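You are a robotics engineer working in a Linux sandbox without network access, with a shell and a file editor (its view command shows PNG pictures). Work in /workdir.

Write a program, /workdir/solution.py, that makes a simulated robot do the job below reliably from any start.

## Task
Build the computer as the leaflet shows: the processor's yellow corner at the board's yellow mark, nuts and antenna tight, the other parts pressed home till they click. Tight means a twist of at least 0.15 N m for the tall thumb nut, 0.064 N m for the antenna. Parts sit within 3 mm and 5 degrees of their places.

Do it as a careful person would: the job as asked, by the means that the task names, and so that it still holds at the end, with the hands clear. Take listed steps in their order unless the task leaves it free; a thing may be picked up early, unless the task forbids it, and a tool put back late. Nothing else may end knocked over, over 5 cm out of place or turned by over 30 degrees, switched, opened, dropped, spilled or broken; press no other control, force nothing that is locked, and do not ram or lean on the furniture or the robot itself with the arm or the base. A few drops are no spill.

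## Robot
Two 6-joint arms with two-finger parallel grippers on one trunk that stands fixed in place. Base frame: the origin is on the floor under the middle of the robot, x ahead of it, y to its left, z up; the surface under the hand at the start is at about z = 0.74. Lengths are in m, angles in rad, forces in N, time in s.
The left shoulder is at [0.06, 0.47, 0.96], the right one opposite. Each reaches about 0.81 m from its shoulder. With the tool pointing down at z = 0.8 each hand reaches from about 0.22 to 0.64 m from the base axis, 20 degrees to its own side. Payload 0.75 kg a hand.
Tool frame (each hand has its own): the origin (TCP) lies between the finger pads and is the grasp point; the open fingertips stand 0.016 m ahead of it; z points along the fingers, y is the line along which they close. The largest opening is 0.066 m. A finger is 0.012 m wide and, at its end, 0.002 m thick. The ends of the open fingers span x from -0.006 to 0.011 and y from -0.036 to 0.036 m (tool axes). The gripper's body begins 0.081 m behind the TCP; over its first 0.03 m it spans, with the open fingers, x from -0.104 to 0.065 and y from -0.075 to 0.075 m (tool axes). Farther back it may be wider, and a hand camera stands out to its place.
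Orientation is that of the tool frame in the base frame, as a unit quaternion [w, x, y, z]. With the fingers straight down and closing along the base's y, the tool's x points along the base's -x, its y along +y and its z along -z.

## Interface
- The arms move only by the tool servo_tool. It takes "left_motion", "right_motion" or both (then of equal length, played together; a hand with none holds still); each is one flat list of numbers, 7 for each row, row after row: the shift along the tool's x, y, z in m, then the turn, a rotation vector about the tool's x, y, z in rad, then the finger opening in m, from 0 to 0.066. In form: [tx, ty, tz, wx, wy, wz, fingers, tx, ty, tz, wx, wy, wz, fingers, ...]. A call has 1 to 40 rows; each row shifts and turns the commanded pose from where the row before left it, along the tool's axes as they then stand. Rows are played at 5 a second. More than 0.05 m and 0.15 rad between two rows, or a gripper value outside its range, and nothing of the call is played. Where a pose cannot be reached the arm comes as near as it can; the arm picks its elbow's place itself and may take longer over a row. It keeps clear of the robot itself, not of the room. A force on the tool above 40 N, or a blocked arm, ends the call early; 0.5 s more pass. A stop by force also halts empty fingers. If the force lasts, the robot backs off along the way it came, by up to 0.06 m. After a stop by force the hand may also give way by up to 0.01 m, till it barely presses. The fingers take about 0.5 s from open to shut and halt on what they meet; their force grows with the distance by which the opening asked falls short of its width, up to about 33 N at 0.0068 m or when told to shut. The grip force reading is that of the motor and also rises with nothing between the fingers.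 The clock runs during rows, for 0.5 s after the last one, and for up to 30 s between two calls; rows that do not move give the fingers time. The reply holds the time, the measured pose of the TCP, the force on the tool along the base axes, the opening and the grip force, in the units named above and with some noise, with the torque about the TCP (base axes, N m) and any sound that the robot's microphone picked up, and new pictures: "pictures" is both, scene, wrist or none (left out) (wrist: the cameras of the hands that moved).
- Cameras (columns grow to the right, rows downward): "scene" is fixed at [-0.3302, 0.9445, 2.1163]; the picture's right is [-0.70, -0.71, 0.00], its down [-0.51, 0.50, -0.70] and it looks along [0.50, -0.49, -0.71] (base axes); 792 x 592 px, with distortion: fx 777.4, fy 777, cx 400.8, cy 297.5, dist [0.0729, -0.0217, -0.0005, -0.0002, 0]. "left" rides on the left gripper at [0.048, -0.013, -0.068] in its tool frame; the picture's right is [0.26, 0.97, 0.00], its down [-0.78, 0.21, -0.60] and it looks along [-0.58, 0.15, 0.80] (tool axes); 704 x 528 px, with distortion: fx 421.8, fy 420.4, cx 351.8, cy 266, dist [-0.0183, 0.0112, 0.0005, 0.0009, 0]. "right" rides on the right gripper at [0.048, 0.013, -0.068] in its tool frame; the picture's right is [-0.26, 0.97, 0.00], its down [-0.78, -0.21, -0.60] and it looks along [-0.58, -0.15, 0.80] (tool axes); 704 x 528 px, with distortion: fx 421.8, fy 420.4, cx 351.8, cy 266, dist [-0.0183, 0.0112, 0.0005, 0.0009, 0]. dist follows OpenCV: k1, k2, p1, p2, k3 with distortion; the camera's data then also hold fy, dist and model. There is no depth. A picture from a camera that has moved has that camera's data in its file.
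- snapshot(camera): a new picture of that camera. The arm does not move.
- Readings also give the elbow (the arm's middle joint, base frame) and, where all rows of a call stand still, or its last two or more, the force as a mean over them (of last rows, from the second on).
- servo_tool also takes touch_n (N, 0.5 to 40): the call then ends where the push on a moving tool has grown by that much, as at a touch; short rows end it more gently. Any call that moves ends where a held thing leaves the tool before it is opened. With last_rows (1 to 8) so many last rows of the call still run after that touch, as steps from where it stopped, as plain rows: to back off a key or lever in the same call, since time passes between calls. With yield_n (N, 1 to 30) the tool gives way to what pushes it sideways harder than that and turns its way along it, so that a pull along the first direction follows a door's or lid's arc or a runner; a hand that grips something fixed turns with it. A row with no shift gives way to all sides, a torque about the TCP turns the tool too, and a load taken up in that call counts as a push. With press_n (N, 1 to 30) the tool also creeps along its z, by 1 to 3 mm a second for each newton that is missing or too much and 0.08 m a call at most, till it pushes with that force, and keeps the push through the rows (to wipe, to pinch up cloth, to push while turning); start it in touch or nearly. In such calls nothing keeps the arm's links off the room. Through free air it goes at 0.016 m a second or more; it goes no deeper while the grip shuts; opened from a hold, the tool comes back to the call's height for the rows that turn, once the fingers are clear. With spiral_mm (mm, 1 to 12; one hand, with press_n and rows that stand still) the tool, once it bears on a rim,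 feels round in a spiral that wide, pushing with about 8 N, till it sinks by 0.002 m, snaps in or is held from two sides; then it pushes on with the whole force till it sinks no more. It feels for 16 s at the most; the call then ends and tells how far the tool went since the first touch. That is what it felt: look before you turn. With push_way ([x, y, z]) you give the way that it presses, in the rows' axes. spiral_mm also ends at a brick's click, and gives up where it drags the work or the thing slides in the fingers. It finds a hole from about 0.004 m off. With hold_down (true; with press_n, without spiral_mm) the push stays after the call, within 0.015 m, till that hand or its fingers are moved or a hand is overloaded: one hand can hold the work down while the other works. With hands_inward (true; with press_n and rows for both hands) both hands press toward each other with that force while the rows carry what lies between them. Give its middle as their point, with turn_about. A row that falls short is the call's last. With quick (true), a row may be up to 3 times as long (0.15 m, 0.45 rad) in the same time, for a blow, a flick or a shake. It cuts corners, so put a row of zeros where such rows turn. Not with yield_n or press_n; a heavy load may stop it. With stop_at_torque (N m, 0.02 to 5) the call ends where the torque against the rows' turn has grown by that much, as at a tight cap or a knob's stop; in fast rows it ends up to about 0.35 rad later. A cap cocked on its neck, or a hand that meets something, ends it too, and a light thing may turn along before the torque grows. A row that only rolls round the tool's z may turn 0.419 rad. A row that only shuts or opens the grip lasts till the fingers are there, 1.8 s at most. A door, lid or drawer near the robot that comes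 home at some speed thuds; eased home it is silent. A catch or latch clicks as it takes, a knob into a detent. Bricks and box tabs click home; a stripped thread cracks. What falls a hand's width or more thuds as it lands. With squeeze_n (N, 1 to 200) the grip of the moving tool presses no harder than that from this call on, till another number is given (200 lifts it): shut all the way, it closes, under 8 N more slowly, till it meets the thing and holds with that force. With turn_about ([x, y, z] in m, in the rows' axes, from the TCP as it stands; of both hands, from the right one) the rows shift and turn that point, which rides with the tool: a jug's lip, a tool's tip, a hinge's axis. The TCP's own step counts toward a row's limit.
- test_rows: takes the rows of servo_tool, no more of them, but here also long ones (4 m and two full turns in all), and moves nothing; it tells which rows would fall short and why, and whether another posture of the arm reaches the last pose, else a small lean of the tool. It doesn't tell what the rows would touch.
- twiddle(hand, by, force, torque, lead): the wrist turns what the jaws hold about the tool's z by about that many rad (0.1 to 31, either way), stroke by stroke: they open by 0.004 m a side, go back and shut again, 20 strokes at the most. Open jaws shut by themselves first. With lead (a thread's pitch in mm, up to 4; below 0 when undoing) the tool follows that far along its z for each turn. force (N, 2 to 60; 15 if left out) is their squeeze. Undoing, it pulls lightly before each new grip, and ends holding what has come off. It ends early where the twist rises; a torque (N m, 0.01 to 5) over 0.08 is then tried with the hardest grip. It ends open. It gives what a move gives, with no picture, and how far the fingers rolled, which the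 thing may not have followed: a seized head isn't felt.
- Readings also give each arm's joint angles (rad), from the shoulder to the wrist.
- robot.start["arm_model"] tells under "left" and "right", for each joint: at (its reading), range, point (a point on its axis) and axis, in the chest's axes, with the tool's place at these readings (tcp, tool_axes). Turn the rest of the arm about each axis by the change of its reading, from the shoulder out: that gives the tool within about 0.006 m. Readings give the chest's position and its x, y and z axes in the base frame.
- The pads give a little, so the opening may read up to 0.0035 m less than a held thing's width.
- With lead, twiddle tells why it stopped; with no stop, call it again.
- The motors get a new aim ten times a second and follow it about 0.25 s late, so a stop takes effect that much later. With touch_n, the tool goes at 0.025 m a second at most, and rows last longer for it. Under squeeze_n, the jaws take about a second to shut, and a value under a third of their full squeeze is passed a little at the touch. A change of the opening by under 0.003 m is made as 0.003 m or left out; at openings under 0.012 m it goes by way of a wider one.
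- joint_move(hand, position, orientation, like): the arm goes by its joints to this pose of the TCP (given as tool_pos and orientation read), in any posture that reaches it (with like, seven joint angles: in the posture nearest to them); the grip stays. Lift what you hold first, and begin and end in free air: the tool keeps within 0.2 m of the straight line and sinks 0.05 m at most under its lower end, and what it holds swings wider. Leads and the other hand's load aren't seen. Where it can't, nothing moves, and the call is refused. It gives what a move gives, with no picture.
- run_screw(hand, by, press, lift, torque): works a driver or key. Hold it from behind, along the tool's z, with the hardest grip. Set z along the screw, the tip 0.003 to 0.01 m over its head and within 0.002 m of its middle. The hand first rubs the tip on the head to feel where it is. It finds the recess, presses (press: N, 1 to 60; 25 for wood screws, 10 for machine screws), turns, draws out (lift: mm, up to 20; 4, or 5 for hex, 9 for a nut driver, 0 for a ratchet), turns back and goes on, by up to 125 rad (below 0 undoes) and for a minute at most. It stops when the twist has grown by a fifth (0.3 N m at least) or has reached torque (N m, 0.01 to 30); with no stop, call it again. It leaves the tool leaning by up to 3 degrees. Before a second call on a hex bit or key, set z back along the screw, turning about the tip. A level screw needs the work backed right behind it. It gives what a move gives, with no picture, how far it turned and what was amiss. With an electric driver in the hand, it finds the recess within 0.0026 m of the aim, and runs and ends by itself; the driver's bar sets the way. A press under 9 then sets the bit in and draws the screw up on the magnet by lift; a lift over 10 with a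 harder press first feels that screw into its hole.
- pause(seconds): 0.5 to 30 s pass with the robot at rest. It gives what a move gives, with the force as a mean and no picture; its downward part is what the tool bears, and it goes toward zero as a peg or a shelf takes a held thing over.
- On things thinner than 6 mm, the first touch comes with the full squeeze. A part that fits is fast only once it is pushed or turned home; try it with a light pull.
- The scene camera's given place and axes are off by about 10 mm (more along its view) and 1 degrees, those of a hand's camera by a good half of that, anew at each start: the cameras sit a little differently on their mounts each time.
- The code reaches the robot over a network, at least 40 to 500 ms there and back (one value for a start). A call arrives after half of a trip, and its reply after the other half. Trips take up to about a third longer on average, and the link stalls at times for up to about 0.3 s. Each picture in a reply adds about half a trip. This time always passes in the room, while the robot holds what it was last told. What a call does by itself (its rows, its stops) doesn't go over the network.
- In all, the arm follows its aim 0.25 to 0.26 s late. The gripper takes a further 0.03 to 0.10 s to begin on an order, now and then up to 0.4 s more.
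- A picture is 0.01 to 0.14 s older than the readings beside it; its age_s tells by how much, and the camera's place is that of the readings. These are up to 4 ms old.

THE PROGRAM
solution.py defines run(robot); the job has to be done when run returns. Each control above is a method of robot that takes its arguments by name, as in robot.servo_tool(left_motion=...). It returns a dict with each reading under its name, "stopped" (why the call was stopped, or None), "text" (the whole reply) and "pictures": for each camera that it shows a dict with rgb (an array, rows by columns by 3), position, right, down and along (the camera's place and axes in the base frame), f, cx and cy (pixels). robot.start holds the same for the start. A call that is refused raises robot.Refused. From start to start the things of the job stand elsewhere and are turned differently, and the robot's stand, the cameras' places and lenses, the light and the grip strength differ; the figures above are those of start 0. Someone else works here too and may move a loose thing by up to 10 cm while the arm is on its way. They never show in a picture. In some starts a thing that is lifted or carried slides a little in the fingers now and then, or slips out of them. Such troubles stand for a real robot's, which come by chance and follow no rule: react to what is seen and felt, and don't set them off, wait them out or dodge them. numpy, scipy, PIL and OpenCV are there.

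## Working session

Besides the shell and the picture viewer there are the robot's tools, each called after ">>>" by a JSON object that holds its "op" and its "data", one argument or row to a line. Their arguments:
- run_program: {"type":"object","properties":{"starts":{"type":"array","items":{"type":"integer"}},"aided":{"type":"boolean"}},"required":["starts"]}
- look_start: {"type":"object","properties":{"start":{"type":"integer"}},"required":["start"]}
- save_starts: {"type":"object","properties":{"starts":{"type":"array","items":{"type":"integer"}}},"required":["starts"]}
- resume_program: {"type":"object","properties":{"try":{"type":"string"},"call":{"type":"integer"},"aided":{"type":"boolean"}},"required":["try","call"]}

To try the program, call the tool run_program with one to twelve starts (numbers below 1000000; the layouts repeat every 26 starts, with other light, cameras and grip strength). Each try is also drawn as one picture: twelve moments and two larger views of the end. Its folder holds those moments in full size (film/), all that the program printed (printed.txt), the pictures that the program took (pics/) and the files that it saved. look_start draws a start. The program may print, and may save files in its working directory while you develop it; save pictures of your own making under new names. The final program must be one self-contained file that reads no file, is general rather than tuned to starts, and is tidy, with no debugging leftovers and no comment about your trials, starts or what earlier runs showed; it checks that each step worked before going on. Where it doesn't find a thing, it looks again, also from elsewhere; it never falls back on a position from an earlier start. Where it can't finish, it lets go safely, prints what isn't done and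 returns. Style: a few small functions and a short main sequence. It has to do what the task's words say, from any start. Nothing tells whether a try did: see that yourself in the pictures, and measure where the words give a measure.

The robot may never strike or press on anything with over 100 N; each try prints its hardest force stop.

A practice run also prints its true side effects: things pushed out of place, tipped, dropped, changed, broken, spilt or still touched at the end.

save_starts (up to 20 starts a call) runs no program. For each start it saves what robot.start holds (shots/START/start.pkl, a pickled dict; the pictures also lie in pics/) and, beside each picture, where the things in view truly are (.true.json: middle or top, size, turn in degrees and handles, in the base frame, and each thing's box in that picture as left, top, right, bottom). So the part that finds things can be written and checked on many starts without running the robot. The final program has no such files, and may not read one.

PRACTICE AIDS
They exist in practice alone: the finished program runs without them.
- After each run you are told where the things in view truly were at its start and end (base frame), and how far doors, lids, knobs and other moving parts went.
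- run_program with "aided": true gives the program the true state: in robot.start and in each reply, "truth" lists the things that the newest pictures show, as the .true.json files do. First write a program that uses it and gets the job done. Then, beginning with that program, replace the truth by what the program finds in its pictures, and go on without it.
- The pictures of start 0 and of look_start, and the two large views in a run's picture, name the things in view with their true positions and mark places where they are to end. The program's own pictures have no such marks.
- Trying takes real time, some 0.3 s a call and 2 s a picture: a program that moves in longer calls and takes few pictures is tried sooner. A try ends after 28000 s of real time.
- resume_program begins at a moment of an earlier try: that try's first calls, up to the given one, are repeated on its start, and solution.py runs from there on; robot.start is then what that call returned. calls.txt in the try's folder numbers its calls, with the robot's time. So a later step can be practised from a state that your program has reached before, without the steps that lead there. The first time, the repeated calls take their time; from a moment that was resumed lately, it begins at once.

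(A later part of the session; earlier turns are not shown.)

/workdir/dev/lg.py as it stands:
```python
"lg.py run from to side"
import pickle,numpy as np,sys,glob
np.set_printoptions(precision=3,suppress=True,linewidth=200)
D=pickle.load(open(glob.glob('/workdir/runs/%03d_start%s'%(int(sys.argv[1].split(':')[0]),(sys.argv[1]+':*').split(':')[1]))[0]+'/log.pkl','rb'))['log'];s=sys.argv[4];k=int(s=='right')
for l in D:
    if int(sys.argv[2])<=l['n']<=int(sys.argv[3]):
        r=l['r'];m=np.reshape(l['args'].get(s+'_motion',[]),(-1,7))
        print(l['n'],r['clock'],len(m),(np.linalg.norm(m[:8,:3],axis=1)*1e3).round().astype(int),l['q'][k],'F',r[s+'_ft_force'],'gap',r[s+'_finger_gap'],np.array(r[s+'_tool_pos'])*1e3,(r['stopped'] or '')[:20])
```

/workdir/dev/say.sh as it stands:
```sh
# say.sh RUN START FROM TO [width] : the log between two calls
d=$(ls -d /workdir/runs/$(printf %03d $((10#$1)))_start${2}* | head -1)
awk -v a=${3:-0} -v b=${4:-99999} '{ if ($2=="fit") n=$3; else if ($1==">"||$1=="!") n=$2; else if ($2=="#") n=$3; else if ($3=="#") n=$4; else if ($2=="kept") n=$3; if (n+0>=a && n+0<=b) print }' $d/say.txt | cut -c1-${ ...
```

>>> {"op": "run_program", "data": {
  "starts": [40,75,67,29,38,50,35,34,33,31,39,46],
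  "aided": true
}}

```text
start 40: the program ran to its end; ended at 2250 s after 1267 calls; force stops 20, the hardest at 40 N; side effects: none; picture: runs/035_start40/film.png
truly, at the start (base frame, m): processor middle [0.625, 0.292, 0.759], turned -88.0 degrees; cooler middle [0.733, 0.331, 0.754], turned -89.0 degrees; tall thumb nut middle [0.582, 0.396, 0.76], turned -104.0 degrees; tall thumb nut middle [0.446, 0.402, 0.76], turned -102.0 degrees; cooler fan middle [0.652, 0.438, 0.748], turned -73.0 degrees; red memory stick middle [0.466, 0.295, 0.763], turned -102.0 degrees; white memory stick middle [0.474, 0.332, 0.763], turned -102.0 degrees; white memory stick middle [0.458, 0.258, 0.763], turned -102.0 degrees; red memory stick middle [0.45, 0.221, 0.763], turned -102.0 degrees; graphics card middle [0.684, -0.291, 0.782], turned -71.0 degrees; sound card middle [0.637, -0.307, 0.773], turned -71.0 degrees; teal drive middle [0.519, -0.229, 0.794], turned -107.0 degrees; teal drive middle [0.505, -0.275, 0.794], turned -107.0 degrees; purple heat sink middle [0.493, -0.388, 0.748], turned -111.0 degrees; yellow flash stick middle [0.343, -0.097, 0.77], turned -105.0 degrees; antenna middle [0.328, -0.155, 0.801], turned -105.0 degrees
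truly, at the end (base frame, m): cooler middle [0.544, 0.065, 0.783], turned -92.0 degrees; tall thumb nut middle [0.499, 0.067, 0.793], turned -93.0 degrees; tall thumb nut middle [0.591, 0.064, 0.799], turned -40.0 degrees; cooler fan middle [0.544, 0.065, 0.805], turned -92.0 degrees; red memory stick middle [0.546, 0.147, 0.778], turned 88.0 degrees; white memory stick middle [0.545, 0.124, 0.778], turned 88.0 degrees; white memory stick middle [0.541, 0.008, 0.778], turned 88.0 degrees; red memory stick middle [0.541, -0.015, 0.778], turned 88.0 degrees; graphics card middle [0.444, 0.089, 0.798], turned -92.0 degrees; sound card middle [0.395, 0.106, 0.788], turned -91.0 degrees; teal drive middle [0.56, -0.102, 0.801], turned -92.0 degrees; teal drive middle [0.561, -0.071, 0.801], turned -92.0 degrees; purple heat sink middle [0.42, -0.026, 0.768], turned 88.0 degrees; yellow flash stick middle [0.46, -0.086, 0.778], turned 89.0 degrees; antenna middle [0.4, -0.084, 0.808], turned -133.0 degrees; memory holder middle [0.449, 0.291, 0.75], turned -111.0 degrees
225 mishap the fingers have slipped off the thumb nut
255 mishap the fingers have slipped off the thumb nut
283 mishap the fingers have slipped off the thumb nut
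314 mishap the fingers have slipped off the thumb nut
344 mishap the fingers have slipped off the thumb nut
375 mishap the fingers have slipped off the thumb nut
SKIP thumb nut the fingers have slipped off the thumb nut
431 mishap the fingers have slipped off the thumb nut
522 mishap the fingers have slipped off the thumb nut
650 mishap I have lost the memory rack
Not done: thumb nut
calls 1267 pictures 257 clock 2250.2 cpu 110

start 75: the program ran to its end; ended at 2271 s after 1066 calls; force stops 6, the hardest at 40 N; side effects: none; picture: runs/035_start75/film.png
truly, at the start (base frame, m): processor middle [0.645, 0.254, 0.759], turned -107.0 degrees; cooler middle [0.646, 0.342, 0.754], turned -92.0 degrees; tall thumb nut middle [0.663, 0.45, 0.76], turned -61.0 degrees; tall thumb nut middle [0.541, 0.41, 0.76], turned -104.0 degrees; cooler fan middle [0.75, 0.356, 0.748], turned -86.0 degrees; red memory stick middle [0.453, 0.308, 0.763], turned -79.0 degrees; white memory stick middle [0.445, 0.345, 0.763], turned -79.0 degrees; white memory stick middle [0.46, 0.27, 0.763], turned -79.0 degrees; red memory stick middle [0.467, 0.233, 0.763], turned -79.0 degrees; graphics card middle [0.756, -0.311, 0.782], turned -89.0 degrees; sound card middle [0.706, -0.312, 0.773], turned -89.0 degrees; teal drive middle [0.548, -0.235, 0.794], turned -88.0 degrees; teal drive middle [0.55, -0.283, 0.794], turned -88.0 degrees; purple heat sink middle [0.433, -0.245, 0.748], turned -99.0 degrees; yellow flash stick middle [0.326, -0.117, 0.77], turned -73.0 degrees; antenna middle [0.343, -0.175, 0.801], turned -73.0 degrees
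truly, at the end (base frame, m): cooler middle [0.424, 0.07, 0.783], turned -94.0 degrees; tall thumb nut middle [0.47, 0.066, 0.793], turned -113.0 degrees; tall thumb nut middle [0.378, 0.073, 0.793], turned 175.0 degrees; cooler fan middle [0.424, 0.07, 0.805], turned 175.0 degrees; red memory stick middle [0.428, 0.15, 0.778], turned -94.0 degrees; white memory stick middle [0.426, 0.127, 0.778], turned -94.0 degrees; white memory stick middle [0.418, 0.012, 0.778], turned 86.0 degrees; red memory stick middle [0.416, -0.011, 0.778], turned 86.0 degrees; graphics card middle [0.323, 0.097, 0.798], turned -94.0 degrees; sound card middle [0.558, -0.296, 0.791], turned -114.0 degrees; teal drive middle [0.434, -0.068, 0.801], turned -94.0 degrees; teal drive middle [0.432, -0.099, 0.801], turned -94.0 degrees; purple heat sink middle [0.296, -0.018, 0.768], turned -94.0 degrees; yellow flash stick middle [0.333, -0.079, 0.777], turned -95.0 degrees; antenna middle [0.273, -0.075, 0.808], turned -44.0 degrees; memory holder middle [0.455, 0.291, 0.75], turned -78.0 degrees
989 mishap the right arm does not get through
1028 mishap I have lost the card rack
SKIP sound card I cannot find the card rack
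Not done: sound card
calls 1066 pictures 260 clock 2270.3 cpu 118

start 67: the program ran to its end; ended at 1888 s after 1094 calls; force stops 1, the hardest at 40 N; side effects: none; picture: runs/035_start67/film.png
truly, at the start (base frame, m): processor middle [0.649, 0.233, 0.759], turned -113.0 degrees; cooler middle [0.674, 0.324, 0.754], turned -98.0 degrees; tall thumb nut middle [0.508, 0.45, 0.76], turned -105.0 degrees; tall thumb nut middle [0.51, 0.407, 0.76], turned -53.0 degrees; cooler fan middle [0.743, 0.438, 0.748], turned -58.0 degrees; red memory stick middle [0.515, 0.284, 0.763], turned -87.0 degrees; white memory stick middle [0.513, 0.322, 0.763], turned -87.0 degrees; white memory stick middle [0.517, 0.246, 0.763], turned -87.0 degrees; red memory stick middle [0.52, 0.208, 0.763], turned -87.0 degrees; graphics card middle [0.734, -0.275, 0.782], turned -86.0 degrees; sound card middle [0.684, -0.278, 0.773], turned -86.0 degrees; teal drive middle [0.58, -0.222, 0.794], turned -79.0 degrees; teal drive middle [0.59, -0.269, 0.794], turned -79.0 degrees; purple heat sink middle [0.45, -0.284, 0.748], turned -101.0 degrees; yellow flash stick middle [0.351, -0.181, 0.77], turned -74.0 degrees; antenna middle [0.367, -0.239, 0.801], turned -74.0 degrees
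truly, at the end (base frame, m): cooler middle [0.393, 0.047, 0.783], turned -90.0 degrees; tall thumb nut middle [0.348, 0.046, 0.793], turned 156.0 degrees; tall thumb nut middle [0.44, 0.046, 0.793], turned 171.0 degrees; cooler fan middle [0.393, 0.047, 0.805], turned -89.0 degrees; red memory stick middle [0.391, 0.127, 0.778], turned -90.0 degrees; white memory stick middle [0.391, 0.104, 0.778], turned -89.0 degrees; white memory stick middle [0.392, -0.012, 0.779], turned -89.0 degrees; red memory stick middle [0.392, -0.035, 0.779], turned -89.0 degrees; graphics card middle [0.291, 0.066, 0.798], turned -90.0 degrees; sound card middle [0.242, 0.081, 0.788], turned -89.0 degrees; teal drive middle [0.414, -0.09, 0.801], turned -90.0 degrees; teal drive middle [0.414, -0.121, 0.801], turned -90.0 degrees; purple heat sink middle [0.272, -0.051, 0.768], turned -90.0 degrees; yellow flash stick middle [0.314, -0.109, 0.778], turned -88.0 degrees; antenna middle [0.254, -0.11, 0.808], turned -59.0 degrees; antenna holder middle [0.355, -0.212, 0.751], turned -74.0 degrees
The computer is built.
calls 1094 pictures 253 clock 1888.2 cpu 108

start 29: the program ran to its end; ended at 2278 s after 1152 calls; force stops 1, the hardest at 40 N; side effects: none; picture: runs/035_start29/film.png
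truly, at the start (base frame, m): processor middle [0.554, 0.218, 0.759], turned -108.0 degrees; cooler middle [0.77, 0.279, 0.754], turned -56.0 degrees; tall thumb nut middle [0.589, 0.304, 0.76], turned -99.0 degrees; tall thumb nut middle [0.542, 0.294, 0.76], turned -79.0 degrees; cooler fan middle [0.704, 0.435, 0.748], turned -96.0 degrees; red memory stick middle [0.408, 0.284, 0.763], turned -80.0 degrees; white memory stick middle [0.401, 0.322, 0.763], turned -80.0 degrees; white memory stick middle [0.415, 0.247, 0.763], turned -80.0 degrees; red memory stick middle [0.421, 0.21, 0.763], turned -80.0 degrees; graphics card middle [0.658, -0.27, 0.782], turned -77.0 degrees; sound card middle [0.61, -0.281, 0.773], turned -77.0 degrees; teal drive middle [0.497, -0.225, 0.794], turned -96.0 degrees; teal drive middle [0.492, -0.272, 0.794], turned -96.0 degrees; purple heat sink middle [0.511, -0.365, 0.748], turned -80.0 degrees; yellow flash stick middle [0.315, -0.142, 0.77], turned -65.0 degrees; antenna middle [0.34, -0.196, 0.801], turned -65.0 degrees
truly, at the end (base frame, m): cooler middle [0.396, 0.046, 0.783], turned -87.0 degrees; tall thumb nut middle [0.443, 0.047, 0.793], turned -136.0 degrees; tall thumb nut middle [0.351, 0.043, 0.793], turned -122.0 degrees; cooler fan middle [0.396, 0.046, 0.805], turned -86.0 degrees; red memory stick middle [0.39, 0.126, 0.778], turned -87.0 degrees; white memory stick middle [0.392, 0.103, 0.778], turned -87.0 degrees; white memory stick middle [0.398, -0.013, 0.778], turned 93.0 degrees; red memory stick middle [0.399, -0.036, 0.778], turned 93.0 degrees; graphics card middle [0.293, 0.06, 0.798], turned -87.0 degrees; sound card middle [0.232, 0.07, 0.787], turned -86.0 degrees; teal drive middle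 [0.424, -0.09, 0.801], turned -87.0 degrees; teal drive middle [0.425, -0.121, 0.801], turned -87.0 degrees; purple heat sink middle [0.28, -0.057, 0.768], turned -87.0 degrees; yellow flash stick middle [0.325, -0.114, 0.777], turned -86.0 degrees; antenna middle [0.265, -0.117, 0.808], turned -42.0 degrees; memory holder middle [0.409, 0.266, 0.75], turned -80.0 degrees
1136 mishap I have lost sight of the sound card
The computer is built.
calls 1152 pictures 272 clock 2277.8 cpu 126

start 38: the program ran to its end; ended at 2133 s after 1006 calls; force stops 1, the hardest at 40 N; side effects: none; picture: runs/035_start38/film.png
truly, at the start (base frame, m): processor middle [0.588, 0.275, 0.759], turned -104.0 degrees; cooler middle [0.762, 0.348, 0.754], turned -55.0 degrees; tall thumb nut middle [0.643, 0.406, 0.76], turned -60.0 degrees; tall thumb nut middle [0.557, 0.491, 0.76], turned -92.0 degrees; cooler fan middle [0.687, 0.505, 0.748], turned -119.0 degrees; red memory stick middle [0.425, 0.344, 0.763], turned -67.0 degrees; white memory stick middle [0.41, 0.38, 0.763], turned -67.0 degrees; white memory stick middle [0.44, 0.309, 0.763], turned -67.0 degrees; red memory stick middle [0.455, 0.274, 0.763], turned -67.0 degrees; graphics card middle [0.68, -0.238, 0.782], turned -104.0 degrees; sound card middle [0.632, -0.226, 0.773], turned -104.0 degrees; teal drive middle [0.508, -0.173, 0.794], turned -79.0 degrees; teal drive middle [0.516, -0.221, 0.794], turned -79.0 degrees; purple heat sink middle [0.509, -0.292, 0.748], turned -74.0 degrees; yellow flash stick middle [0.397, -0.186, 0.77], turned -111.0 degrees; antenna middle [0.376, -0.242, 0.801], turned -111.0 degrees
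truly, at the end (base frame, m): cooler middle [0.444, 0.094, 0.783], turned -89.0 degrees; tall thumb nut middle [0.398, 0.092, 0.793], turned -171.0 degrees; tall thumb nut middle [0.49, 0.093, 0.793], turned -139.0 degrees; cooler fan middle [0.444, 0.094, 0.805], turned -88.0 degrees; red memory stick middle [0.442, 0.174, 0.778], turned -89.0 degrees; white memory stick middle [0.442, 0.151, 0.778], turned -89.0 degrees; white memory stick middle [0.443, 0.035, 0.778], turned 91.0 degrees; red memory stick middle [0.443, 0.012, 0.778], turned 91.0 degrees; graphics card middle [0.342, 0.112, 0.798], turned -89.0 degrees; sound card middle [0.293, 0.127, 0.788], turned -89.0 degrees; teal drive middle [0.466, -0.043, 0.801], turned -89.0 degrees; teal drive middle [0.466, -0.074, 0.801], turned -90.0 degrees; purple heat sink middle [0.323, -0.004, 0.768], turned -89.0 degrees; yellow flash stick middle [0.366, -0.063, 0.777], turned -90.0 degrees; antenna middle [0.306, -0.064, 0.808], turned -89.0 degrees; memory holder middle [0.431, 0.329, 0.75], turned -67.0 degrees
956 mishap the left arm does not get through
965 mishap the left arm does not get through
The computer is built.
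calls 1006 pictures 228 clock 2132.4 cpu 102

start 50: the program ran to its end; ended at 1858 s after 1045 calls; force stops 1, the hardest at 40 N; side effects: none; picture: runs/035_start50/film.png
truly, at the start (base frame, m): processor middle [0.666, 0.312, 0.759], turned -98.0 degrees; cooler middle [0.777, 0.396, 0.754], turned -56.0 degrees; tall thumb nut middle [0.621, 0.488, 0.76], turned -102.0 degrees; tall thumb nut middle [0.569, 0.545, 0.76], turned -100.0 degrees; cooler fan middle [0.717, 0.536, 0.748], turned -60.0 degrees; red memory stick middle [0.507, 0.413, 0.763], turned -85.0 degrees; white memory stick middle [0.504, 0.451, 0.763], turned -85.0 degrees; white memory stick middle [0.511, 0.376, 0.763], turned -85.0 degrees; red memory stick middle [0.514, 0.338, 0.763], turned -85.0 degrees; graphics card middle [0.635, -0.234, 0.782], turned -88.0 degrees; sound card middle [0.586, -0.235, 0.773], turned -88.0 degrees; teal drive middle [0.499, -0.11, 0.794], turned -90.0 degrees; teal drive middle [0.499, -0.158, 0.794], turned -90.0 degrees; purple heat sink middle [0.382, -0.24, 0.748], turned -119.0 degrees; yellow flash stick middle [0.253, -0.019, 0.77], turned -52.0 degrees; antenna middle [0.289, -0.066, 0.801], turned -52.0 degrees
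truly, at the end (base frame, m): cooler middle [0.432, 0.143, 0.783], turned -89.0 degrees; tall thumb nut middle [0.387, 0.142, 0.793], turned -172.0 degrees; tall thumb nut middle [0.479, 0.143, 0.793], turned -144.0 degrees; cooler fan middle [0.432, 0.143, 0.805], turned -179.0 degrees; red memory stick middle [0.429, 0.223, 0.778], turned -89.0 degrees; white memory stick middle [0.43, 0.2, 0.778], turned -89.0 degrees; white memory stick middle [0.432, 0.084, 0.778], turned -89.0 degrees; red memory stick middle [0.432, 0.061, 0.779], turned -89.0 degrees; graphics card middle [0.33, 0.161, 0.798], turned -89.0 degrees; sound card middle [0.282, 0.174, 0.788], turned -88.0 degrees; teal drive middle [0.455, 0.007, 0.801], turned -89.0 degrees; teal drive middle [0.455, -0.024, 0.801], turned -90.0 degrees; purple heat sink middle [0.312, 0.045, 0.768], turned 91.0 degrees; yellow flash stick middle [0.355, -0.014, 0.777], turned -90.0 degrees; antenna middle [0.295, -0.015, 0.808], turned -31.0 degrees; memory holder middle [0.504, 0.394, 0.75], turned -84.0 degrees
The computer is built.
calls 1045 pictures 264 clock 1858.1 cpu 106

start 35: the program ran to its end; ended at 2116 s after 1068 calls; force stops 2, the hardest at 40 N; side effects: none; picture: runs/035_start35/film.png
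truly, at the start (base frame, m): processor middle [0.73, 0.291, 0.759], turned -88.0 degrees; cooler middle [0.789, 0.381, 0.754], turned -78.0 degrees; tall thumb nut middle [0.484, 0.494, 0.76], turned -85.0 degrees; tall thumb nut middle [0.46, 0.424, 0.76], turned -92.0 degrees; cooler fan middle [0.679, 0.48, 0.748], turned -78.0 degrees; red memory stick middle [0.564, 0.346, 0.763], turned -91.0 degrees; white memory stick middle [0.564, 0.384, 0.763], turned -91.0 degrees; white memory stick middle [0.563, 0.308, 0.763], turned -91.0 degrees; red memory stick middle [0.563, 0.27, 0.763], turned -91.0 degrees; graphics card middle [0.698, -0.264, 0.782], turned -84.0 degrees; sound card middle [0.648, -0.269, 0.773], turned -84.0 degrees; teal drive middle [0.551, -0.159, 0.794], turned -96.0 degrees; teal drive middle [0.546, -0.206, 0.794], turned -96.0 degrees; purple heat sink middle [0.558, -0.299, 0.748], turned -97.0 degrees; yellow flash stick middle [0.351, -0.155, 0.77], turned -73.0 degrees; antenna middle [0.368, -0.213, 0.801], turned -73.0 degrees
truly, at the end (base frame, m): cooler middle [0.453, 0.095, 0.783], turned -89.0 degrees; tall thumb nut middle [0.499, 0.095, 0.793], turned -34.0 degrees; tall thumb nut middle [0.407, 0.094, 0.793], turned 177.0 degrees; cooler fan middle [0.453, 0.095, 0.805], turned -89.0 degrees; red memory stick middle [0.45, 0.175, 0.778], turned -89.0 degrees; white memory stick middle [0.451, 0.152, 0.778], turned -89.0 degrees; white memory stick middle [0.452, 0.036, 0.778], turned -89.0 degrees; red memory stick middle [0.452, 0.013, 0.779], turned -89.0 degrees; graphics card middle [0.351, 0.113, 0.798], turned -89.0 degrees; sound card middle [0.302, 0.127, 0.788], turned -89.0 degrees; teal drive middle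 [0.475, -0.041, 0.801], turned -89.0 degrees; teal drive middle [0.475, -0.072, 0.801], turned -89.0 degrees; purple heat sink middle [0.332, -0.003, 0.768], turned -90.0 degrees; yellow flash stick middle [0.375, -0.061, 0.777], turned -90.0 degrees; antenna middle [0.315, -0.062, 0.808], turned -70.0 degrees; memory holder middle [0.555, 0.331, 0.75], turned -90.0 degrees
927 mishap the left arm does not get through
The computer is built.
calls 1068 pictures 256 clock 2116.2 cpu 120

start 34: the program ran to its end; ended at 2062 s after 1123 calls; force stops 1, the hardest at 40 N; side effects: none; picture: runs/035_start34/film.png
truly, at the start (base frame, m): processor middle [0.741, 0.291, 0.759], turned -108.0 degrees; cooler middle [0.693, 0.421, 0.754], turned -110.0 degrees; tall thumb nut middle [0.526, 0.441, 0.76], turned -67.0 degrees; tall thumb nut middle [0.578, 0.414, 0.76], turned -99.0 degrees; cooler fan middle [0.639, 0.513, 0.748], turned -89.0 degrees; red memory stick middle [0.358, 0.388, 0.763], turned -78.0 degrees; white memory stick middle [0.35, 0.425, 0.763], turned -78.0 degrees; white memory stick middle [0.366, 0.351, 0.763], turned -78.0 degrees; red memory stick middle [0.373, 0.314, 0.763], turned -78.0 degrees; graphics card middle [0.691, -0.197, 0.782], turned -74.0 degrees; sound card middle [0.643, -0.21, 0.773], turned -74.0 degrees; teal drive middle [0.522, -0.122, 0.794], turned -79.0 degrees; teal drive middle [0.531, -0.169, 0.794], turned -79.0 degrees; purple heat sink middle [0.385, -0.18, 0.748], turned -81.0 degrees; yellow flash stick middle [0.359, -0.059, 0.77], turned -104.0 degrees; antenna middle [0.345, -0.117, 0.801], turned -104.0 degrees
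truly, at the end (base frame, m): cooler middle [0.43, 0.146, 0.783], turned -89.0 degrees; tall thumb nut middle [0.477, 0.146, 0.793], turned -112.0 degrees; tall thumb nut middle [0.385, 0.145, 0.793], turned -148.0 degrees; cooler fan middle [0.43, 0.146, 0.805], turned -89.0 degrees; red memory stick middle [0.428, 0.226, 0.778], turned -89.0 degrees; white memory stick middle [0.428, 0.203, 0.778], turned -89.0 degrees; white memory stick middle [0.43, 0.087, 0.778], turned 91.0 degrees; red memory stick middle [0.43, 0.064, 0.778], turned 91.0 degrees; graphics card middle [0.328, 0.164, 0.798], turned -89.0 degrees; sound card middle [0.28, 0.179, 0.788], turned -89.0 degrees; teal drive middle [0.453, -0.021, 0.801], turned -89.0 degrees; teal drive middle [0.453, 0.01, 0.801], turned -89.0 degrees; purple heat sink middle [0.31, 0.048, 0.768], turned 91.0 degrees; yellow flash stick middle [0.353, -0.01, 0.777], turned -90.0 degrees; antenna middle [0.293, -0.011, 0.808], turned -83.0 degrees; memory holder middle [0.361, 0.371, 0.75], turned -78.0 degrees
117 mishap I have lost the processor
141 mishap the fingers have missed the processor
The computer is built.
calls 1123 pictures 264 clock 2062.2 cpu 118

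start 33: the program ran to its end; ended at 1993 s after 997 calls; force stops 0; side effects: none; picture: runs/035_start33/film.png
truly, at the start (base frame, m): processor middle [0.682, 0.282, 0.759], turned -72.0 degrees; cooler middle [0.711, 0.37, 0.754], turned -98.0 degrees; tall thumb nut middle [0.496, 0.416, 0.76], turned -90.0 degrees; tall thumb nut middle [0.436, 0.479, 0.76], turned -81.0 degrees; cooler fan middle [0.728, 0.488, 0.748], turned -65.0 degrees; red memory stick middle [0.506, 0.32, 0.763], turned -90.0 degrees; white memory stick middle [0.506, 0.358, 0.763], turned -90.0 degrees; white memory stick middle [0.506, 0.282, 0.763], turned -90.0 degrees; red memory stick middle [0.506, 0.244, 0.763], turned -90.0 degrees; graphics card middle [0.672, -0.265, 0.782], turned -63.0 degrees; sound card middle [0.628, -0.288, 0.773], turned -63.0 degrees; teal drive middle [0.496, -0.171, 0.794], turned -97.0 degrees; teal drive middle [0.491, -0.219, 0.794], turned -97.0 degrees; purple heat sink middle [0.479, -0.323, 0.748], turned -97.0 degrees; yellow flash stick middle [0.405, -0.225, 0.77], turned -101.0 degrees; antenna middle [0.394, -0.284, 0.801], turned -101.0 degrees
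truly, at the end (base frame, m): cooler middle [0.432, 0.094, 0.783], turned -89.0 degrees; tall thumb nut middle [0.479, 0.094, 0.793], turned -39.0 degrees; tall thumb nut middle [0.387, 0.092, 0.793], turned -152.0 degrees; cooler fan middle [0.432, 0.094, 0.805], turned -88.0 degrees; red memory stick middle [0.429, 0.174, 0.778], turned -89.0 degrees; white memory stick middle [0.43, 0.151, 0.778], turned -89.0 degrees; white memory stick middle [0.432, 0.035, 0.778], turned -88.0 degrees; red memory stick middle [0.432, 0.012, 0.778], turned -88.0 degrees; graphics card middle [0.33, 0.111, 0.798], turned -88.0 degrees; sound card middle [0.602, -0.284, 0.786], turned -75.0 degrees; teal drive middle [0.456, -0.073, 0.801], turned -89.0 degrees; teal drive middle [0.456, -0.042, 0.801], turned -89.0 degrees; purple heat sink middle [0.313, -0.005, 0.768], turned -89.0 degrees; yellow flash stick middle [0.356, -0.063, 0.777], turned -89.0 degrees; antenna middle [0.296, -0.065, 0.808], turned -52.0 degrees; antenna holder middle [0.399, -0.254, 0.751], turned -100.0 degrees
866 mishap I have lost the card rack
878 mishap I have lost the card rack
930 mishap I have lost the card rack
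957 mishap I have lost the card rack
965 mishap I cannot reach the sound card
971 mishap I cannot reach the sound card
977 mishap I cannot reach the sound card
983 mishap I cannot reach the sound card
SKIP sound card I cannot reach the sound card
Not done: sound card
calls 997 pictures 233 clock 1992.5 cpu 99

start 31: the program ran to its end; ended at 2205 s after 1030 calls; force stops 0; side effects: none; picture: runs/035_start31/film.png
truly, at the start (base frame, m): processor middle [0.622, 0.237, 0.759], turned -98.0 degrees; cooler middle [0.645, 0.319, 0.754], turned -98.0 degrees; tall thumb nut middle [0.558, 0.42, 0.76], turned -73.0 degrees; tall thumb nut middle [0.463, 0.436, 0.76], turned -96.0 degrees; cooler fan middle [0.693, 0.409, 0.748], turned -101.0 degrees; red memory stick middle [0.474, 0.307, 0.763], turned -96.0 degrees; white memory stick middle [0.478, 0.345, 0.763], turned -96.0 degrees; white memory stick middle [0.47, 0.269, 0.763], turned -96.0 degrees; red memory stick middle [0.466, 0.231, 0.763], turned -96.0 degrees; graphics card middle [0.663, -0.276, 0.782], turned -66.0 degrees; sound card middle [0.618, -0.297, 0.773], turned -66.0 degrees; teal drive middle [0.488, -0.222, 0.794], turned -92.0 degrees; teal drive middle [0.487, -0.27, 0.794], turned -92.0 degrees; purple heat sink middle [0.486, -0.335, 0.748], turned -79.0 degrees; yellow flash stick middle [0.378, -0.192, 0.77], turned -70.0 degrees; antenna middle [0.398, -0.249, 0.801], turned -70.0 degrees
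truly, at the end (base frame, m): cooler middle [0.394, 0.045, 0.783], turned -90.0 degrees; tall thumb nut middle [0.349, 0.044, 0.793], turned -151.0 degrees; tall thumb nut middle [0.441, 0.044, 0.793], turned -80.0 degrees; cooler fan middle [0.394, 0.045, 0.805], turned -89.0 degrees; red memory stick middle [0.393, 0.125, 0.778], turned -90.0 degrees; white memory stick middle [0.393, 0.102, 0.778], turned -90.0 degrees; white memory stick middle [0.393, -0.014, 0.778], turned 91.0 degrees; red memory stick middle [0.393, -0.037, 0.778], turned 91.0 degrees; graphics card middle [0.293, 0.064, 0.798], turned -90.0 degrees; sound card middle [0.245, 0.079, 0.788], turned -90.0 degrees; teal drive middle [0.416, -0.092, 0.801], turned -90.0 degrees; teal drive middle [0.416, -0.123, 0.801], turned -90.0 degrees; purple heat sink middle [0.273, -0.052, 0.768], turned -90.0 degrees; yellow flash stick middle [0.316, -0.111, 0.777], turned -90.0 degrees; antenna middle [0.256, -0.111, 0.808], turned -59.0 degrees; memory holder middle [0.471, 0.29, 0.75], turned -96.0 degrees
The computer is built.
calls 1030 pictures 238 clock 2204.9 cpu 106

start 39: the program ran to its end; ended at 2341 s after 1241 calls; force stops 1, the hardest at 40 N; side effects: none; picture: runs/035_start39/film.png
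truly, at the start (base frame, m): processor middle [0.685, 0.243, 0.759], turned -111.0 degrees; cooler middle [0.731, 0.33, 0.754], turned -101.0 degrees; tall thumb nut middle [0.63, 0.393, 0.76], turned -60.0 degrees; tall thumb nut middle [0.61, 0.302, 0.76], turned -124.0 degrees; cooler fan middle [0.776, 0.436, 0.748], turned -95.0 degrees; red memory stick middle [0.498, 0.303, 0.763], turned -86.0 degrees; white memory stick middle [0.495, 0.341, 0.763], turned -86.0 degrees; white memory stick middle [0.501, 0.265, 0.763], turned -86.0 degrees; red memory stick middle [0.504, 0.227, 0.763], turned -86.0 degrees; graphics card middle [0.707, -0.325, 0.782], turned -95.0 degrees; sound card middle [0.658, -0.321, 0.773], turned -95.0 degrees; teal drive middle [0.543, -0.23, 0.794], turned -81.0 degrees; teal drive middle [0.55, -0.278, 0.794], turned -81.0 degrees; purple heat sink middle [0.491, -0.362, 0.748], turned -70.0 degrees; yellow flash stick middle [0.385, -0.131, 0.77], turned -121.0 degrees; antenna middle [0.355, -0.182, 0.801], turned -121.0 degrees
truly, at the end (base frame, m): cooler middle [0.431, 0.068, 0.783], turned -89.0 degrees; tall thumb nut middle [0.386, 0.067, 0.793], turned -139.0 degrees; tall thumb nut middle [0.478, 0.068, 0.793], turned 168.0 degrees; cooler fan middle [0.431, 0.068, 0.805], turned -88.0 degrees; red memory stick middle [0.428, 0.148, 0.778], turned -89.0 degrees; white memory stick middle [0.429, 0.125, 0.778], turned -88.0 degrees; white memory stick middle [0.431, 0.009, 0.778], turned -89.0 degrees; red memory stick middle [0.431, -0.014, 0.778], turned -88.0 degrees; graphics card middle [0.329, 0.085, 0.798], turned -88.0 degrees; sound card middle [0.613, -0.34, 0.782], turned -111.0 degrees; teal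 drive middle [0.454, -0.068, 0.801], turned -89.0 degrees; teal drive middle [0.455, -0.099, 0.801], turned -89.0 degrees; purple heat sink middle [0.312, -0.031, 0.768], turned -89.0 degrees; yellow flash stick middle [0.355, -0.089, 0.777], turned -89.0 degrees; antenna middle [0.295, -0.09, 0.808], turned -127.0 degrees; memory holder middle [0.495, 0.285, 0.75], turned -85.0 degrees
299 mishap the fingers have slipped off the thumb nut
871 mishap the left arm does not get through
1074 mishap the left arm does not get through
1172 mishap I have lost sight of the sound card
1181 mishap I have lost sight of the sound card
1193 mishap I have lost sight of the sound card
1205 mishap I have lost sight of the sound card
1217 mishap I have lost sight of the sound card
SKIP sound card I have lost sight of the sound card
Not done: sound card
calls 1241 pictures 276 clock 2341.3 cpu 122

start 46: the program ran to its end; ended at 1695 s after 967 calls; force stops 2, the hardest at 40 N; side effects: none; picture: runs/035_start46/film.png
truly, at the start (base frame, m): processor middle [0.631, 0.266, 0.759], turned -94.0 degrees; cooler middle [0.771, 0.284, 0.754], turned -107.0 degrees; tall thumb nut middle [0.632, 0.364, 0.76], turned -114.0 degrees; tall thumb nut middle [0.629, 0.417, 0.76], turned -55.0 degrees; cooler fan middle [0.751, 0.48, 0.748], turned -114.0 degrees; red memory stick middle [0.434, 0.326, 0.763], turned -85.0 degrees; white memory stick middle [0.431, 0.364, 0.763], turned -85.0 degrees; white memory stick middle [0.437, 0.288, 0.763], turned -85.0 degrees; red memory stick middle [0.44, 0.251, 0.763], turned -85.0 degrees; graphics card middle [0.653, -0.215, 0.782], turned -88.0 degrees; sound card middle [0.603, -0.216, 0.773], turned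 -88.0 degrees; teal drive middle [0.493, -0.167, 0.794], turned -83.0 degrees; teal drive middle [0.499, -0.215, 0.794], turned -83.0 degrees; purple heat sink middle [0.52, -0.328, 0.748], turned -85.0 degrees; yellow flash stick middle [0.353, -0.077, 0.77], turned -120.0 degrees; antenna middle [0.323, -0.129, 0.801], turned -120.0 degrees
truly, at the end (base frame, m): cooler middle [0.445, 0.096, 0.783], turned -95.0 degrees; tall thumb nut middle [0.54, 0.383, 0.749], turned -104.0 degrees; tall thumb nut middle [0.401, 0.099, 0.793], turned -132.0 degrees; cooler fan middle [0.445, 0.096, 0.805], turned 176.0 degrees; red memory stick middle [0.45, 0.177, 0.778], turned -94.0 degrees; white memory stick middle [0.448, 0.154, 0.778], turned -94.0 degrees; white memory stick middle [0.44, 0.038, 0.779], turned 86.0 degrees; red memory stick middle [0.439, 0.015, 0.778], turned 87.0 degrees; graphics card middle [0.346, 0.123, 0.798], turned -93.0 degrees; sound card middle [0.298, 0.144, 0.789], turned -94.0 degrees; teal drive middle [0.457, -0.041, 0.801], turned -94.0 degrees; teal drive middle [0.455, -0.072, 0.801], turned -94.0 degrees; purple heat sink middle [0.318, 0.009, 0.768], turned -94.0 degrees; antenna middle [0.296, -0.049, 0.808], turned -135.0 degrees; memory holder middle [0.433, 0.311, 0.75], turned -86.0 degrees; antenna holder middle [0.342, -0.139, 0.751], turned -133.0 degrees
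190 mishap I have lost the thumb nut
SKIP thumb nut I cannot find the thumb nut
648 mishap I have lost the holder
658 mishap I have lost the holder
668 mishap I have lost the holder
678 mishap I have lost the holder
688 mishap I have lost the holder
698 mishap I have lost the holder
SKIP flash stick I have lost the holder
Not done: thumb nut, flash stick
calls 967 pictures 239 clock 1694.8 cpu 113
```

```bash
cd /workdir; bash dev/say.sh 35 40 52 80 | grep "slid\|move"; bash dev/say.sh 35 40 178 232 | grep -v " fit " | cut -c1-170 | head -30; python3 dev/lg.py 35:40 207 225 left | cut -c1-170
```

```text
   . slid holder [-1.   1.7 -0.4 -0.  -0.  -0.3] from home [ -3.1 -48.4  -0.4  -0.   -0.  -12.3]
   . at grip [ 0.5 -0.5  0.3  0.3 -0.3 -0.2]
shut # 189 p [437.6 421.  783.1] lag [ 0.  4.  2. -1. -5.  2.] F [-6.9 -2.8  2.2] gap 18.9
== kept 190 picked thumb nut t 330.7
   . left travel [0.589 0.057 0.852] spare 0.004 3
   . watch 6
   . right travel [ 0.542 -0.066  0.949] spare 0.007 1
  > 194 [ 3.8  1.4 34.   0.3 -0.6 -0.3] [ 4.2 -2.1 33.  -0.1 -1.9 -0.6] [0.84 0.83 0.78 0.73] F [-2.2  1.1  2.6] true z 66 [-4.2  5.4 -0.5] 2
  > 197 [-0.3 -2.9 16.8 -0.2 -0.   0.5] [-0.3 -2.6 15.7 -0.1 -0.1  0.4] [0.85 0.76 0.81 0.79] F [0.  0.3 3.8] true z 49 [-4.2  5.8 -0.8] 1
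  > 203 [ 0.5  0.4 12.4  0.5 -0.4 -0.2] [ 0.4 -1.2 13.  -0.9 -0.6 -0.2] [0.85 0.79 0.75 0.7 ] F [ 4.5 -3.8 -5. ] true z 45 [-4.5  5.4  0.4] 1
  > 210 [0.1 0.7 5.1 0.1 0.1 0.2] [-0.1  0.6  5.6 -0.2 -0.   0.1] [0.85 0.76 0.74 0.74] F [-19.7  15.   10.6] true z 39 [-3.4  5.6 -0.9] 0
   . right travel [ 0.3  -0.46  1.02] spare 0.007 1
  ! 216 servo_tool {} None ["left hand out of reach, approached as far as the arm can: row 20 (row 20: the arm would meet the robot's body; short by 0.007 m and 0.0 rad)"
  ! 218 servo_tool {} stopped in row 6 (left hand): the force on the tool passed its limit at 40 N (the readings are from after the stop); the commanded pose is now the m
   . stroke 5.344 0.0048 0.0 ('true z 39',)
225 mishap the fingers have slipped off the thumb nut
== kept 225 mishap  t 400.0
   . plan [  0.   10.1  44.3 -27.4 -27.4 -86.9] 60.0 [-0.68  0.94  0.98  0.07  0.59 -0.2 ] [-0.68  0.95  0.98  0.08  0.58 -0.2 ]
   . left travel [0.59  0.057 0.864] spare 0.0062 1
207 358.0 3 [1 0 0] [-0.668  0.916  0.994  0.021  0.614 -0.169] F [-16.6, 11.8, 1.9] gap 0.0189 [589.9  55.2 833. ] 
208 360.0 7 [3 3 3 3 0 0 0] [-0.669  0.927  0.988  0.028  0.614 -0.182] F [-21.4, 17.0, 9.2] gap 0.0181 [589.9  54.8 827.9] 
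209 360.8 0 [] [-0.669  0.927  0.987  0.028  0.614 -0.182] F [-21.0, 17.3, 9.7] gap 0.0181 [589.9  54.7 827.9] 
210 361.9 1 [0] [-0.669  0.928  0.986  0.028  0.615 -0.182] F [-19.7, 15.0, 10.6] gap 0.0181 [590.   54.7 827.9] 
211 367.1 0 [] [-0.67   0.929  0.984  0.03   0.616 -0.182] F [-16.5, 12.9, 10.8] gap 0.0181 [590.2  54.5 827.8] 
212 368.3 0 [] [-0.67   0.929  0.984  0.03   0.616 -0.182] F [-17.0, 12.7, 10.6] gap 0.0181 [590.2  54.5 827.8] 
213 370.1 6 [3 3 3 0 0 0] [-0.671  0.93   0.981  0.035  0.621 -0.188] F [-4.7, 3.1, 6.0] gap 0.0181 [590.   54.5 828. ] 
214 371.5 3 [0 0 0] [-0.67   0.93   0.981  0.03   0.614 -0.192] F [-8.6, 7.7, 2.6] gap 0.0313 [590.7  53.4 828.8] 
215 373.5 7 [ 3  8 14 20 26  0  0] [-0.652  1.141  0.353 -0.175  1.556  0.024] F [0.4, -0.6, 3.4] gap 0.0313 [527.6  69.2 858.2] 
216 378.1 24 [ 2  3  5  7 10 12 15 17] [-0.664  0.112  2.673 -0.065  0.301 -0.14 ] F [6.9, -4.1, -7.7] gap 0.0313 [221.8 338.3 770.8] 
217 381.4 13 [39 38 37 35 34 32 30 28] [-0.624  0.655  1.162 -0.016  1.29  -0.129] F [-11.4, 7.8, 0.1] gap 0.0313 [486.6 159.2 888.6] 
218 383.5 6 [37 33 29 27  0  0] [-0.658  1.134  0.347 -0.054  1.545 -0.103] F [-12.6, 9.5, 4.0] gap 0.0313 [543.1  82.8 861.8] stopped in row 6 (le
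219 385.7 8 [0 0 0 0 0 0 0 0] [-0.658  1.13   0.44  -0.052  1.49  -2.697] F [3.2, -2.6, -3.9] gap 0.0313 [538.9  86.8 835.9] 
220 389.1 14 [ 4  2  6 10 14 18 22 25] [-0.657  0.415  1.947 -0.045  0.736 -2.62 ] F [8.4, -7.0, -4.3] gap 0.0313 [369.1 223.8 797.6] 
221 391.5 9 [36 34 30 27 24 20 16  0] [-0.647  0.951  0.812 -0.056  1.332 -2.667] F [-11.1, 7.9, 2.0] gap 0.0313 [518.4 109.9 829.2] 
222 393.1 5 [22  6 16  0  0] [-0.648  1.118  0.614 -0.049  1.42  -2.674] F [10.0, -6.9, -4.7] gap 0.0313 [524.4 106.1 789.7] 
223 394.9 6 [16  7 19 33  0  0] [-0.656  0.829  1.089 -0.052  1.188 -2.648] F [16.4, -11.0, -3.8] gap 0.0313 [490.6 126.4 817. ] 
224 396.3 3 [0 0 0] [-0.657  0.828  1.098 -0.049  1.187 -2.649] F [6.9, -4.6, -4.7] gap 0.0 [488.7 127.9 815.2] 
225 400.0 15 [0 0 0 0 0 0 0 0] [-0.657  0.826  1.093 -0.049  1.196  2.695] F [0.5, 0.1, -5.5] gap 0.0 [488.5 127.5 817.6] 
```

```bash
cd /workdir && bash dev/say.sh 35 40 62 100 | grep -v " fit " | cut -c1-190 | head -12; grep -h "slid board" runs/035*/say.txt | sed 's/  */ /g' | cut -c14-90; for s in 75 38 35 39 67 29 50 34 46; do echo "-- $s"; grep "40 N" runs/035_start$s/say.txt | cut -c1-60 | tr '\n' ' '; done
```

```text
   . at grip [-2.1  0.3 -0.2  0.2 -0.4  0.3]
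shut # 75 p [481.7  30.2 781.5] lag [-1.  4. -0. -1. -4.  7.] F [-10.6   7.3   2.2] gap 8.6
drag # 76 p [471.3  43.4 779.4] lag [-18. -35.  15. -10.  18.  43.] F [ 22.  -11.3  -8.8] gap 9.5
  ! 77 servo_tool {} stopped in row 6 (left hand): the held thing left the tool; the commanded pose is now the measured one []
   . slid board [132.5  -2.9  -0.1  -0.   -0.    8.2] from home [-18.9   6.6  -0.6  -0.1  -0.   -0.8]
== kept 81 drawn  t 156.7
   . ===== processor
   . plan [ -5.7   0.   22.4   0.  -30.    0. ] 0.0 [-0.36  0.77  1.46  0.41  0.44 -0.76] [-0.81  1.02  0.92  0.44  0.85 -1.04]
   . left travel [0.614 0.298 0.808] spare 0.007 2
   . at grip [-0.2 -0.4  0.4 -0.1  0.1 -0. ]
narrow # 95 p [613.4 297.5 779.5] lag [ -1. -25.  -2.   8.  -1.  -6.] F [ 2.2 -1.  -5.4] gap 35.4
   . on ledge [ 0.3 -0.7 -0.1  0.1  0.1 -0.1]
 [-0.9 -1.8 0.1 0. -0. 0.3] from home [-176.5 19. -0.6 0. 0. -4. ]
 [ 0.4 1.2 -0.1 0. -0. 0.5] from home [-182.3 -1.6 -0.4 -0. -0.1 0.1]
 [-1.1 -0.7 0. 0. -0. 1.3] from home [-137.3 -3.7 -0.2 0.1 -0. -0.9]
 [-1.7 0.1 0.2 0. -0. 0.3] from home [-143.1 -7.4 -0.8 -0.1 0. 1.5]
 [-0.4 -1.2 0. -0. 0. 0.3] from home [-161.4 7.8 -0.3 0. -0. 0.7]
 [1.7 1.3 0.3 0. 0. 0.8] from home [-131.6 3.3 -0.4 0.1 0.1 -0.1]
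 [-0.8 -5.4 -0.2 -0. 0. 0.9] from home [-195.7 24.3 -0.8 -0.1 -0. -0. ]
 [132.5 -2.9 -0.1 -0. -0. 8.2] from home [-18.9 6.6 -0.6 -0.1 -0. -0.8]
 [ 2.8 2.8 0.1 -0. -0. 1.1] from home [-125.3 19.1 -0.5 -0.1 0. -4.9]
 [-2.1 -0.3 0.1 -0. 0. 0.9] from home [-141.5 6.7 -0.6 -0. 0. -2.4]
 [-0.7 1.1 0.1 -0. 0. 0.5] from home [-235.3 4.9 -0.4 0. 0. -1.6]
 [ 0.4 -3.6 0.4 0. 0. 0.5] from home [-202.3 25. -0.5 0.1 0.1 -5.1]
-- 75
  ! 673 servo_tool {} stopped in row 14 (right hand): the fo   ! 987 servo_tool {} stopped in row 3 (right hand): the for   ! 988 servo_tool {} stopped in row 7 (right hand): the for   ! 989 servo_tool {} stopped in row 12 (right hand): the fo   ! 995 servo_tool {} stopped in row 3 (right hand): the for   ! 996 servo_tool {} stopped in row 6 (right hand): the for -- 38
  ! 908 servo_tool {} stopped in row 3 (right hand): the for -- 35
  ! 120 servo_tool {} stopped in row 3 (left hand): the forc   ! 921 servo_tool {} stopped in row 5 (right hand): the for -- 39
  ! 1020 servo_tool {} stopped in row 5 (right hand): the fo -- 67
  ! 947 servo_tool {} stopped in row 4 (right hand): the for -- 29
  ! 1113 servo_tool {} stopped in row 3 (right hand): the fo -- 50
  ! 459 servo_tool {} stopped in row 1 (left hand): the forc -- 34
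  ! 993 servo_tool {} stopped in row 5 (right hand): the for -- 46
  ! 153 servo_tool {} stopped in row 3 (left hand): the forc   ! 154 servo_tool {} stopped in row 5 (left hand): the forc 
```

```bash
cd /workdir && bash dev/say.sh 35 38 951 966 | grep -v " fit " | cut -c1-230 | head; python3 dev/lg.py 35:38 953 957 left | cut -c1-170;  bash dev/say.sh 35 35 922 928 | grep -v " fit " | cut -c1-230 | head -8; bash dev/say.sh 35 39 866 871 | grep -v " fit " | cut -c1-230 | head -8
```

```text
shut # 951 p [ 622.4 -235.3  797. ] lag [  0. -25.   0.   0.  -1.   4.] F [-1.2  0.8 -0.3] gap 7.2
== kept 952 picked sound card t 2018.3
   . right travel [0.291 0.122 0.847] spare 0.0053 5
   . watch 13
   . left travel [0.218 0.191 0.843] spare -0.0136 8
  ! 954 servo_tool {} None ["left hand out of reach, approached as far as the arm can: row 24 (row 24: the arm would meet the robot's body; short by 0.028 m and 0.017 rad
   . left travel [0.218 0.191 0.843] spare 0.0083 1
  ! 955 servo_tool {} None ["left hand out of reach, approached as far as the arm can: row 1 (row 1: the arm would meet the robot's body; short by 0.014 m and 0.0 rad)"]
   . left travel [0.218 0.191 0.843] spare 0.0084 1
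  ! 956 servo_tool {} None ["left hand out of reach, approached as far as the arm can: row 1 (row 1: the arm would meet the robot's body; short by 0.007 m and 0.0 rad)"]
953 2023.9 0 [] [-0.042 -0.408  2.106  0.017  1.424 -0.038] F [2.1, -0.1, 0.3] gap 0.066 [ 297.3  463.4 1021.2] 
954 2030.4 25 [10 10  9  9  9 10 11 12] [-1.433  0.043  2.665  1.957  0.705 -1.   ] F [2.0, -3.0, 5.7] gap 0.066 [221.2 182.7 867.6] 
955 2031.5 3 [13 14  0] [-1.433  0.043  2.666  1.957  0.705 -1.002] F [1.7, -2.4, 5.3] gap 0.066 [221.  183.  867.3] 
956 2032.6 5 [7 7 7 7 0] [-1.435  0.043  2.667  1.957  0.707 -1.002] F [1.4, -1.8, 6.0] gap 0.066 [220.7 183.4 867.1] 
957 2034.3 4 [0 0 0 0] [-1.435  0.043  2.668  1.957  0.707 -1.002] F [0.9, -2.0, 4.4] gap 0.066 [220.7 183.8 866.9] 
  ! 925 servo_tool {} None ["left hand out of reach, approached as far as the arm can: row 4 (row 4: the arm would meet the robot's body; short by 0.004 m and 0.0 rad)"]
   . left travel [0.261 0.176 0.844] spare 0.0101 1
  ! 926 servo_tool {} None ["left hand out of reach, approached as far as the arm can: row 1 (row 1: the arm would meet the robot's body; short by 0.012 m and 0.0 rad)"]
   . left travel [0.261 0.176 0.844] spare 0.0098 1
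  ! 927 servo_tool {} None ["left hand out of reach, approached as far as the arm can: row 1 (row 1: the arm would meet the robot's body; short by 0.006 m and 0.0 rad)"]
927 mishap the left arm does not get through
== kept 927 mishap  t 1844.7
   . right travel [0.344 0.106 0.863] spare 0.0042 1
shut # 866 p [ 491.7 -359.4  763.1] lag [-1.  4.  1.  3. -2.  0.] F [-5.3 -2.1  2.9] gap 21.3
== kept 867 picked heat sink t 1616.2
   . right travel [ 0.314 -0.027  0.81 ] spare 0.0027 4
   . watch 8
   . left travel [ 0.21  -0.018  0.852] spare -0.0122 8
  ! 869 servo_tool {} None ['left hand out of reach, approached as far as the arm can: row 24 (row 24: the arm would meet the other arm; short by 0.033 m and 0.017 rad)']
   . left travel [ 0.21  -0.018  0.852] spare -0.0082 8
  ! 870 servo_tool {} None ['left hand out of reach, approached as far as the arm can: row 1 (row 1: the arm would meet the other arm; short by 0.013 m and 0.0 rad)']
```

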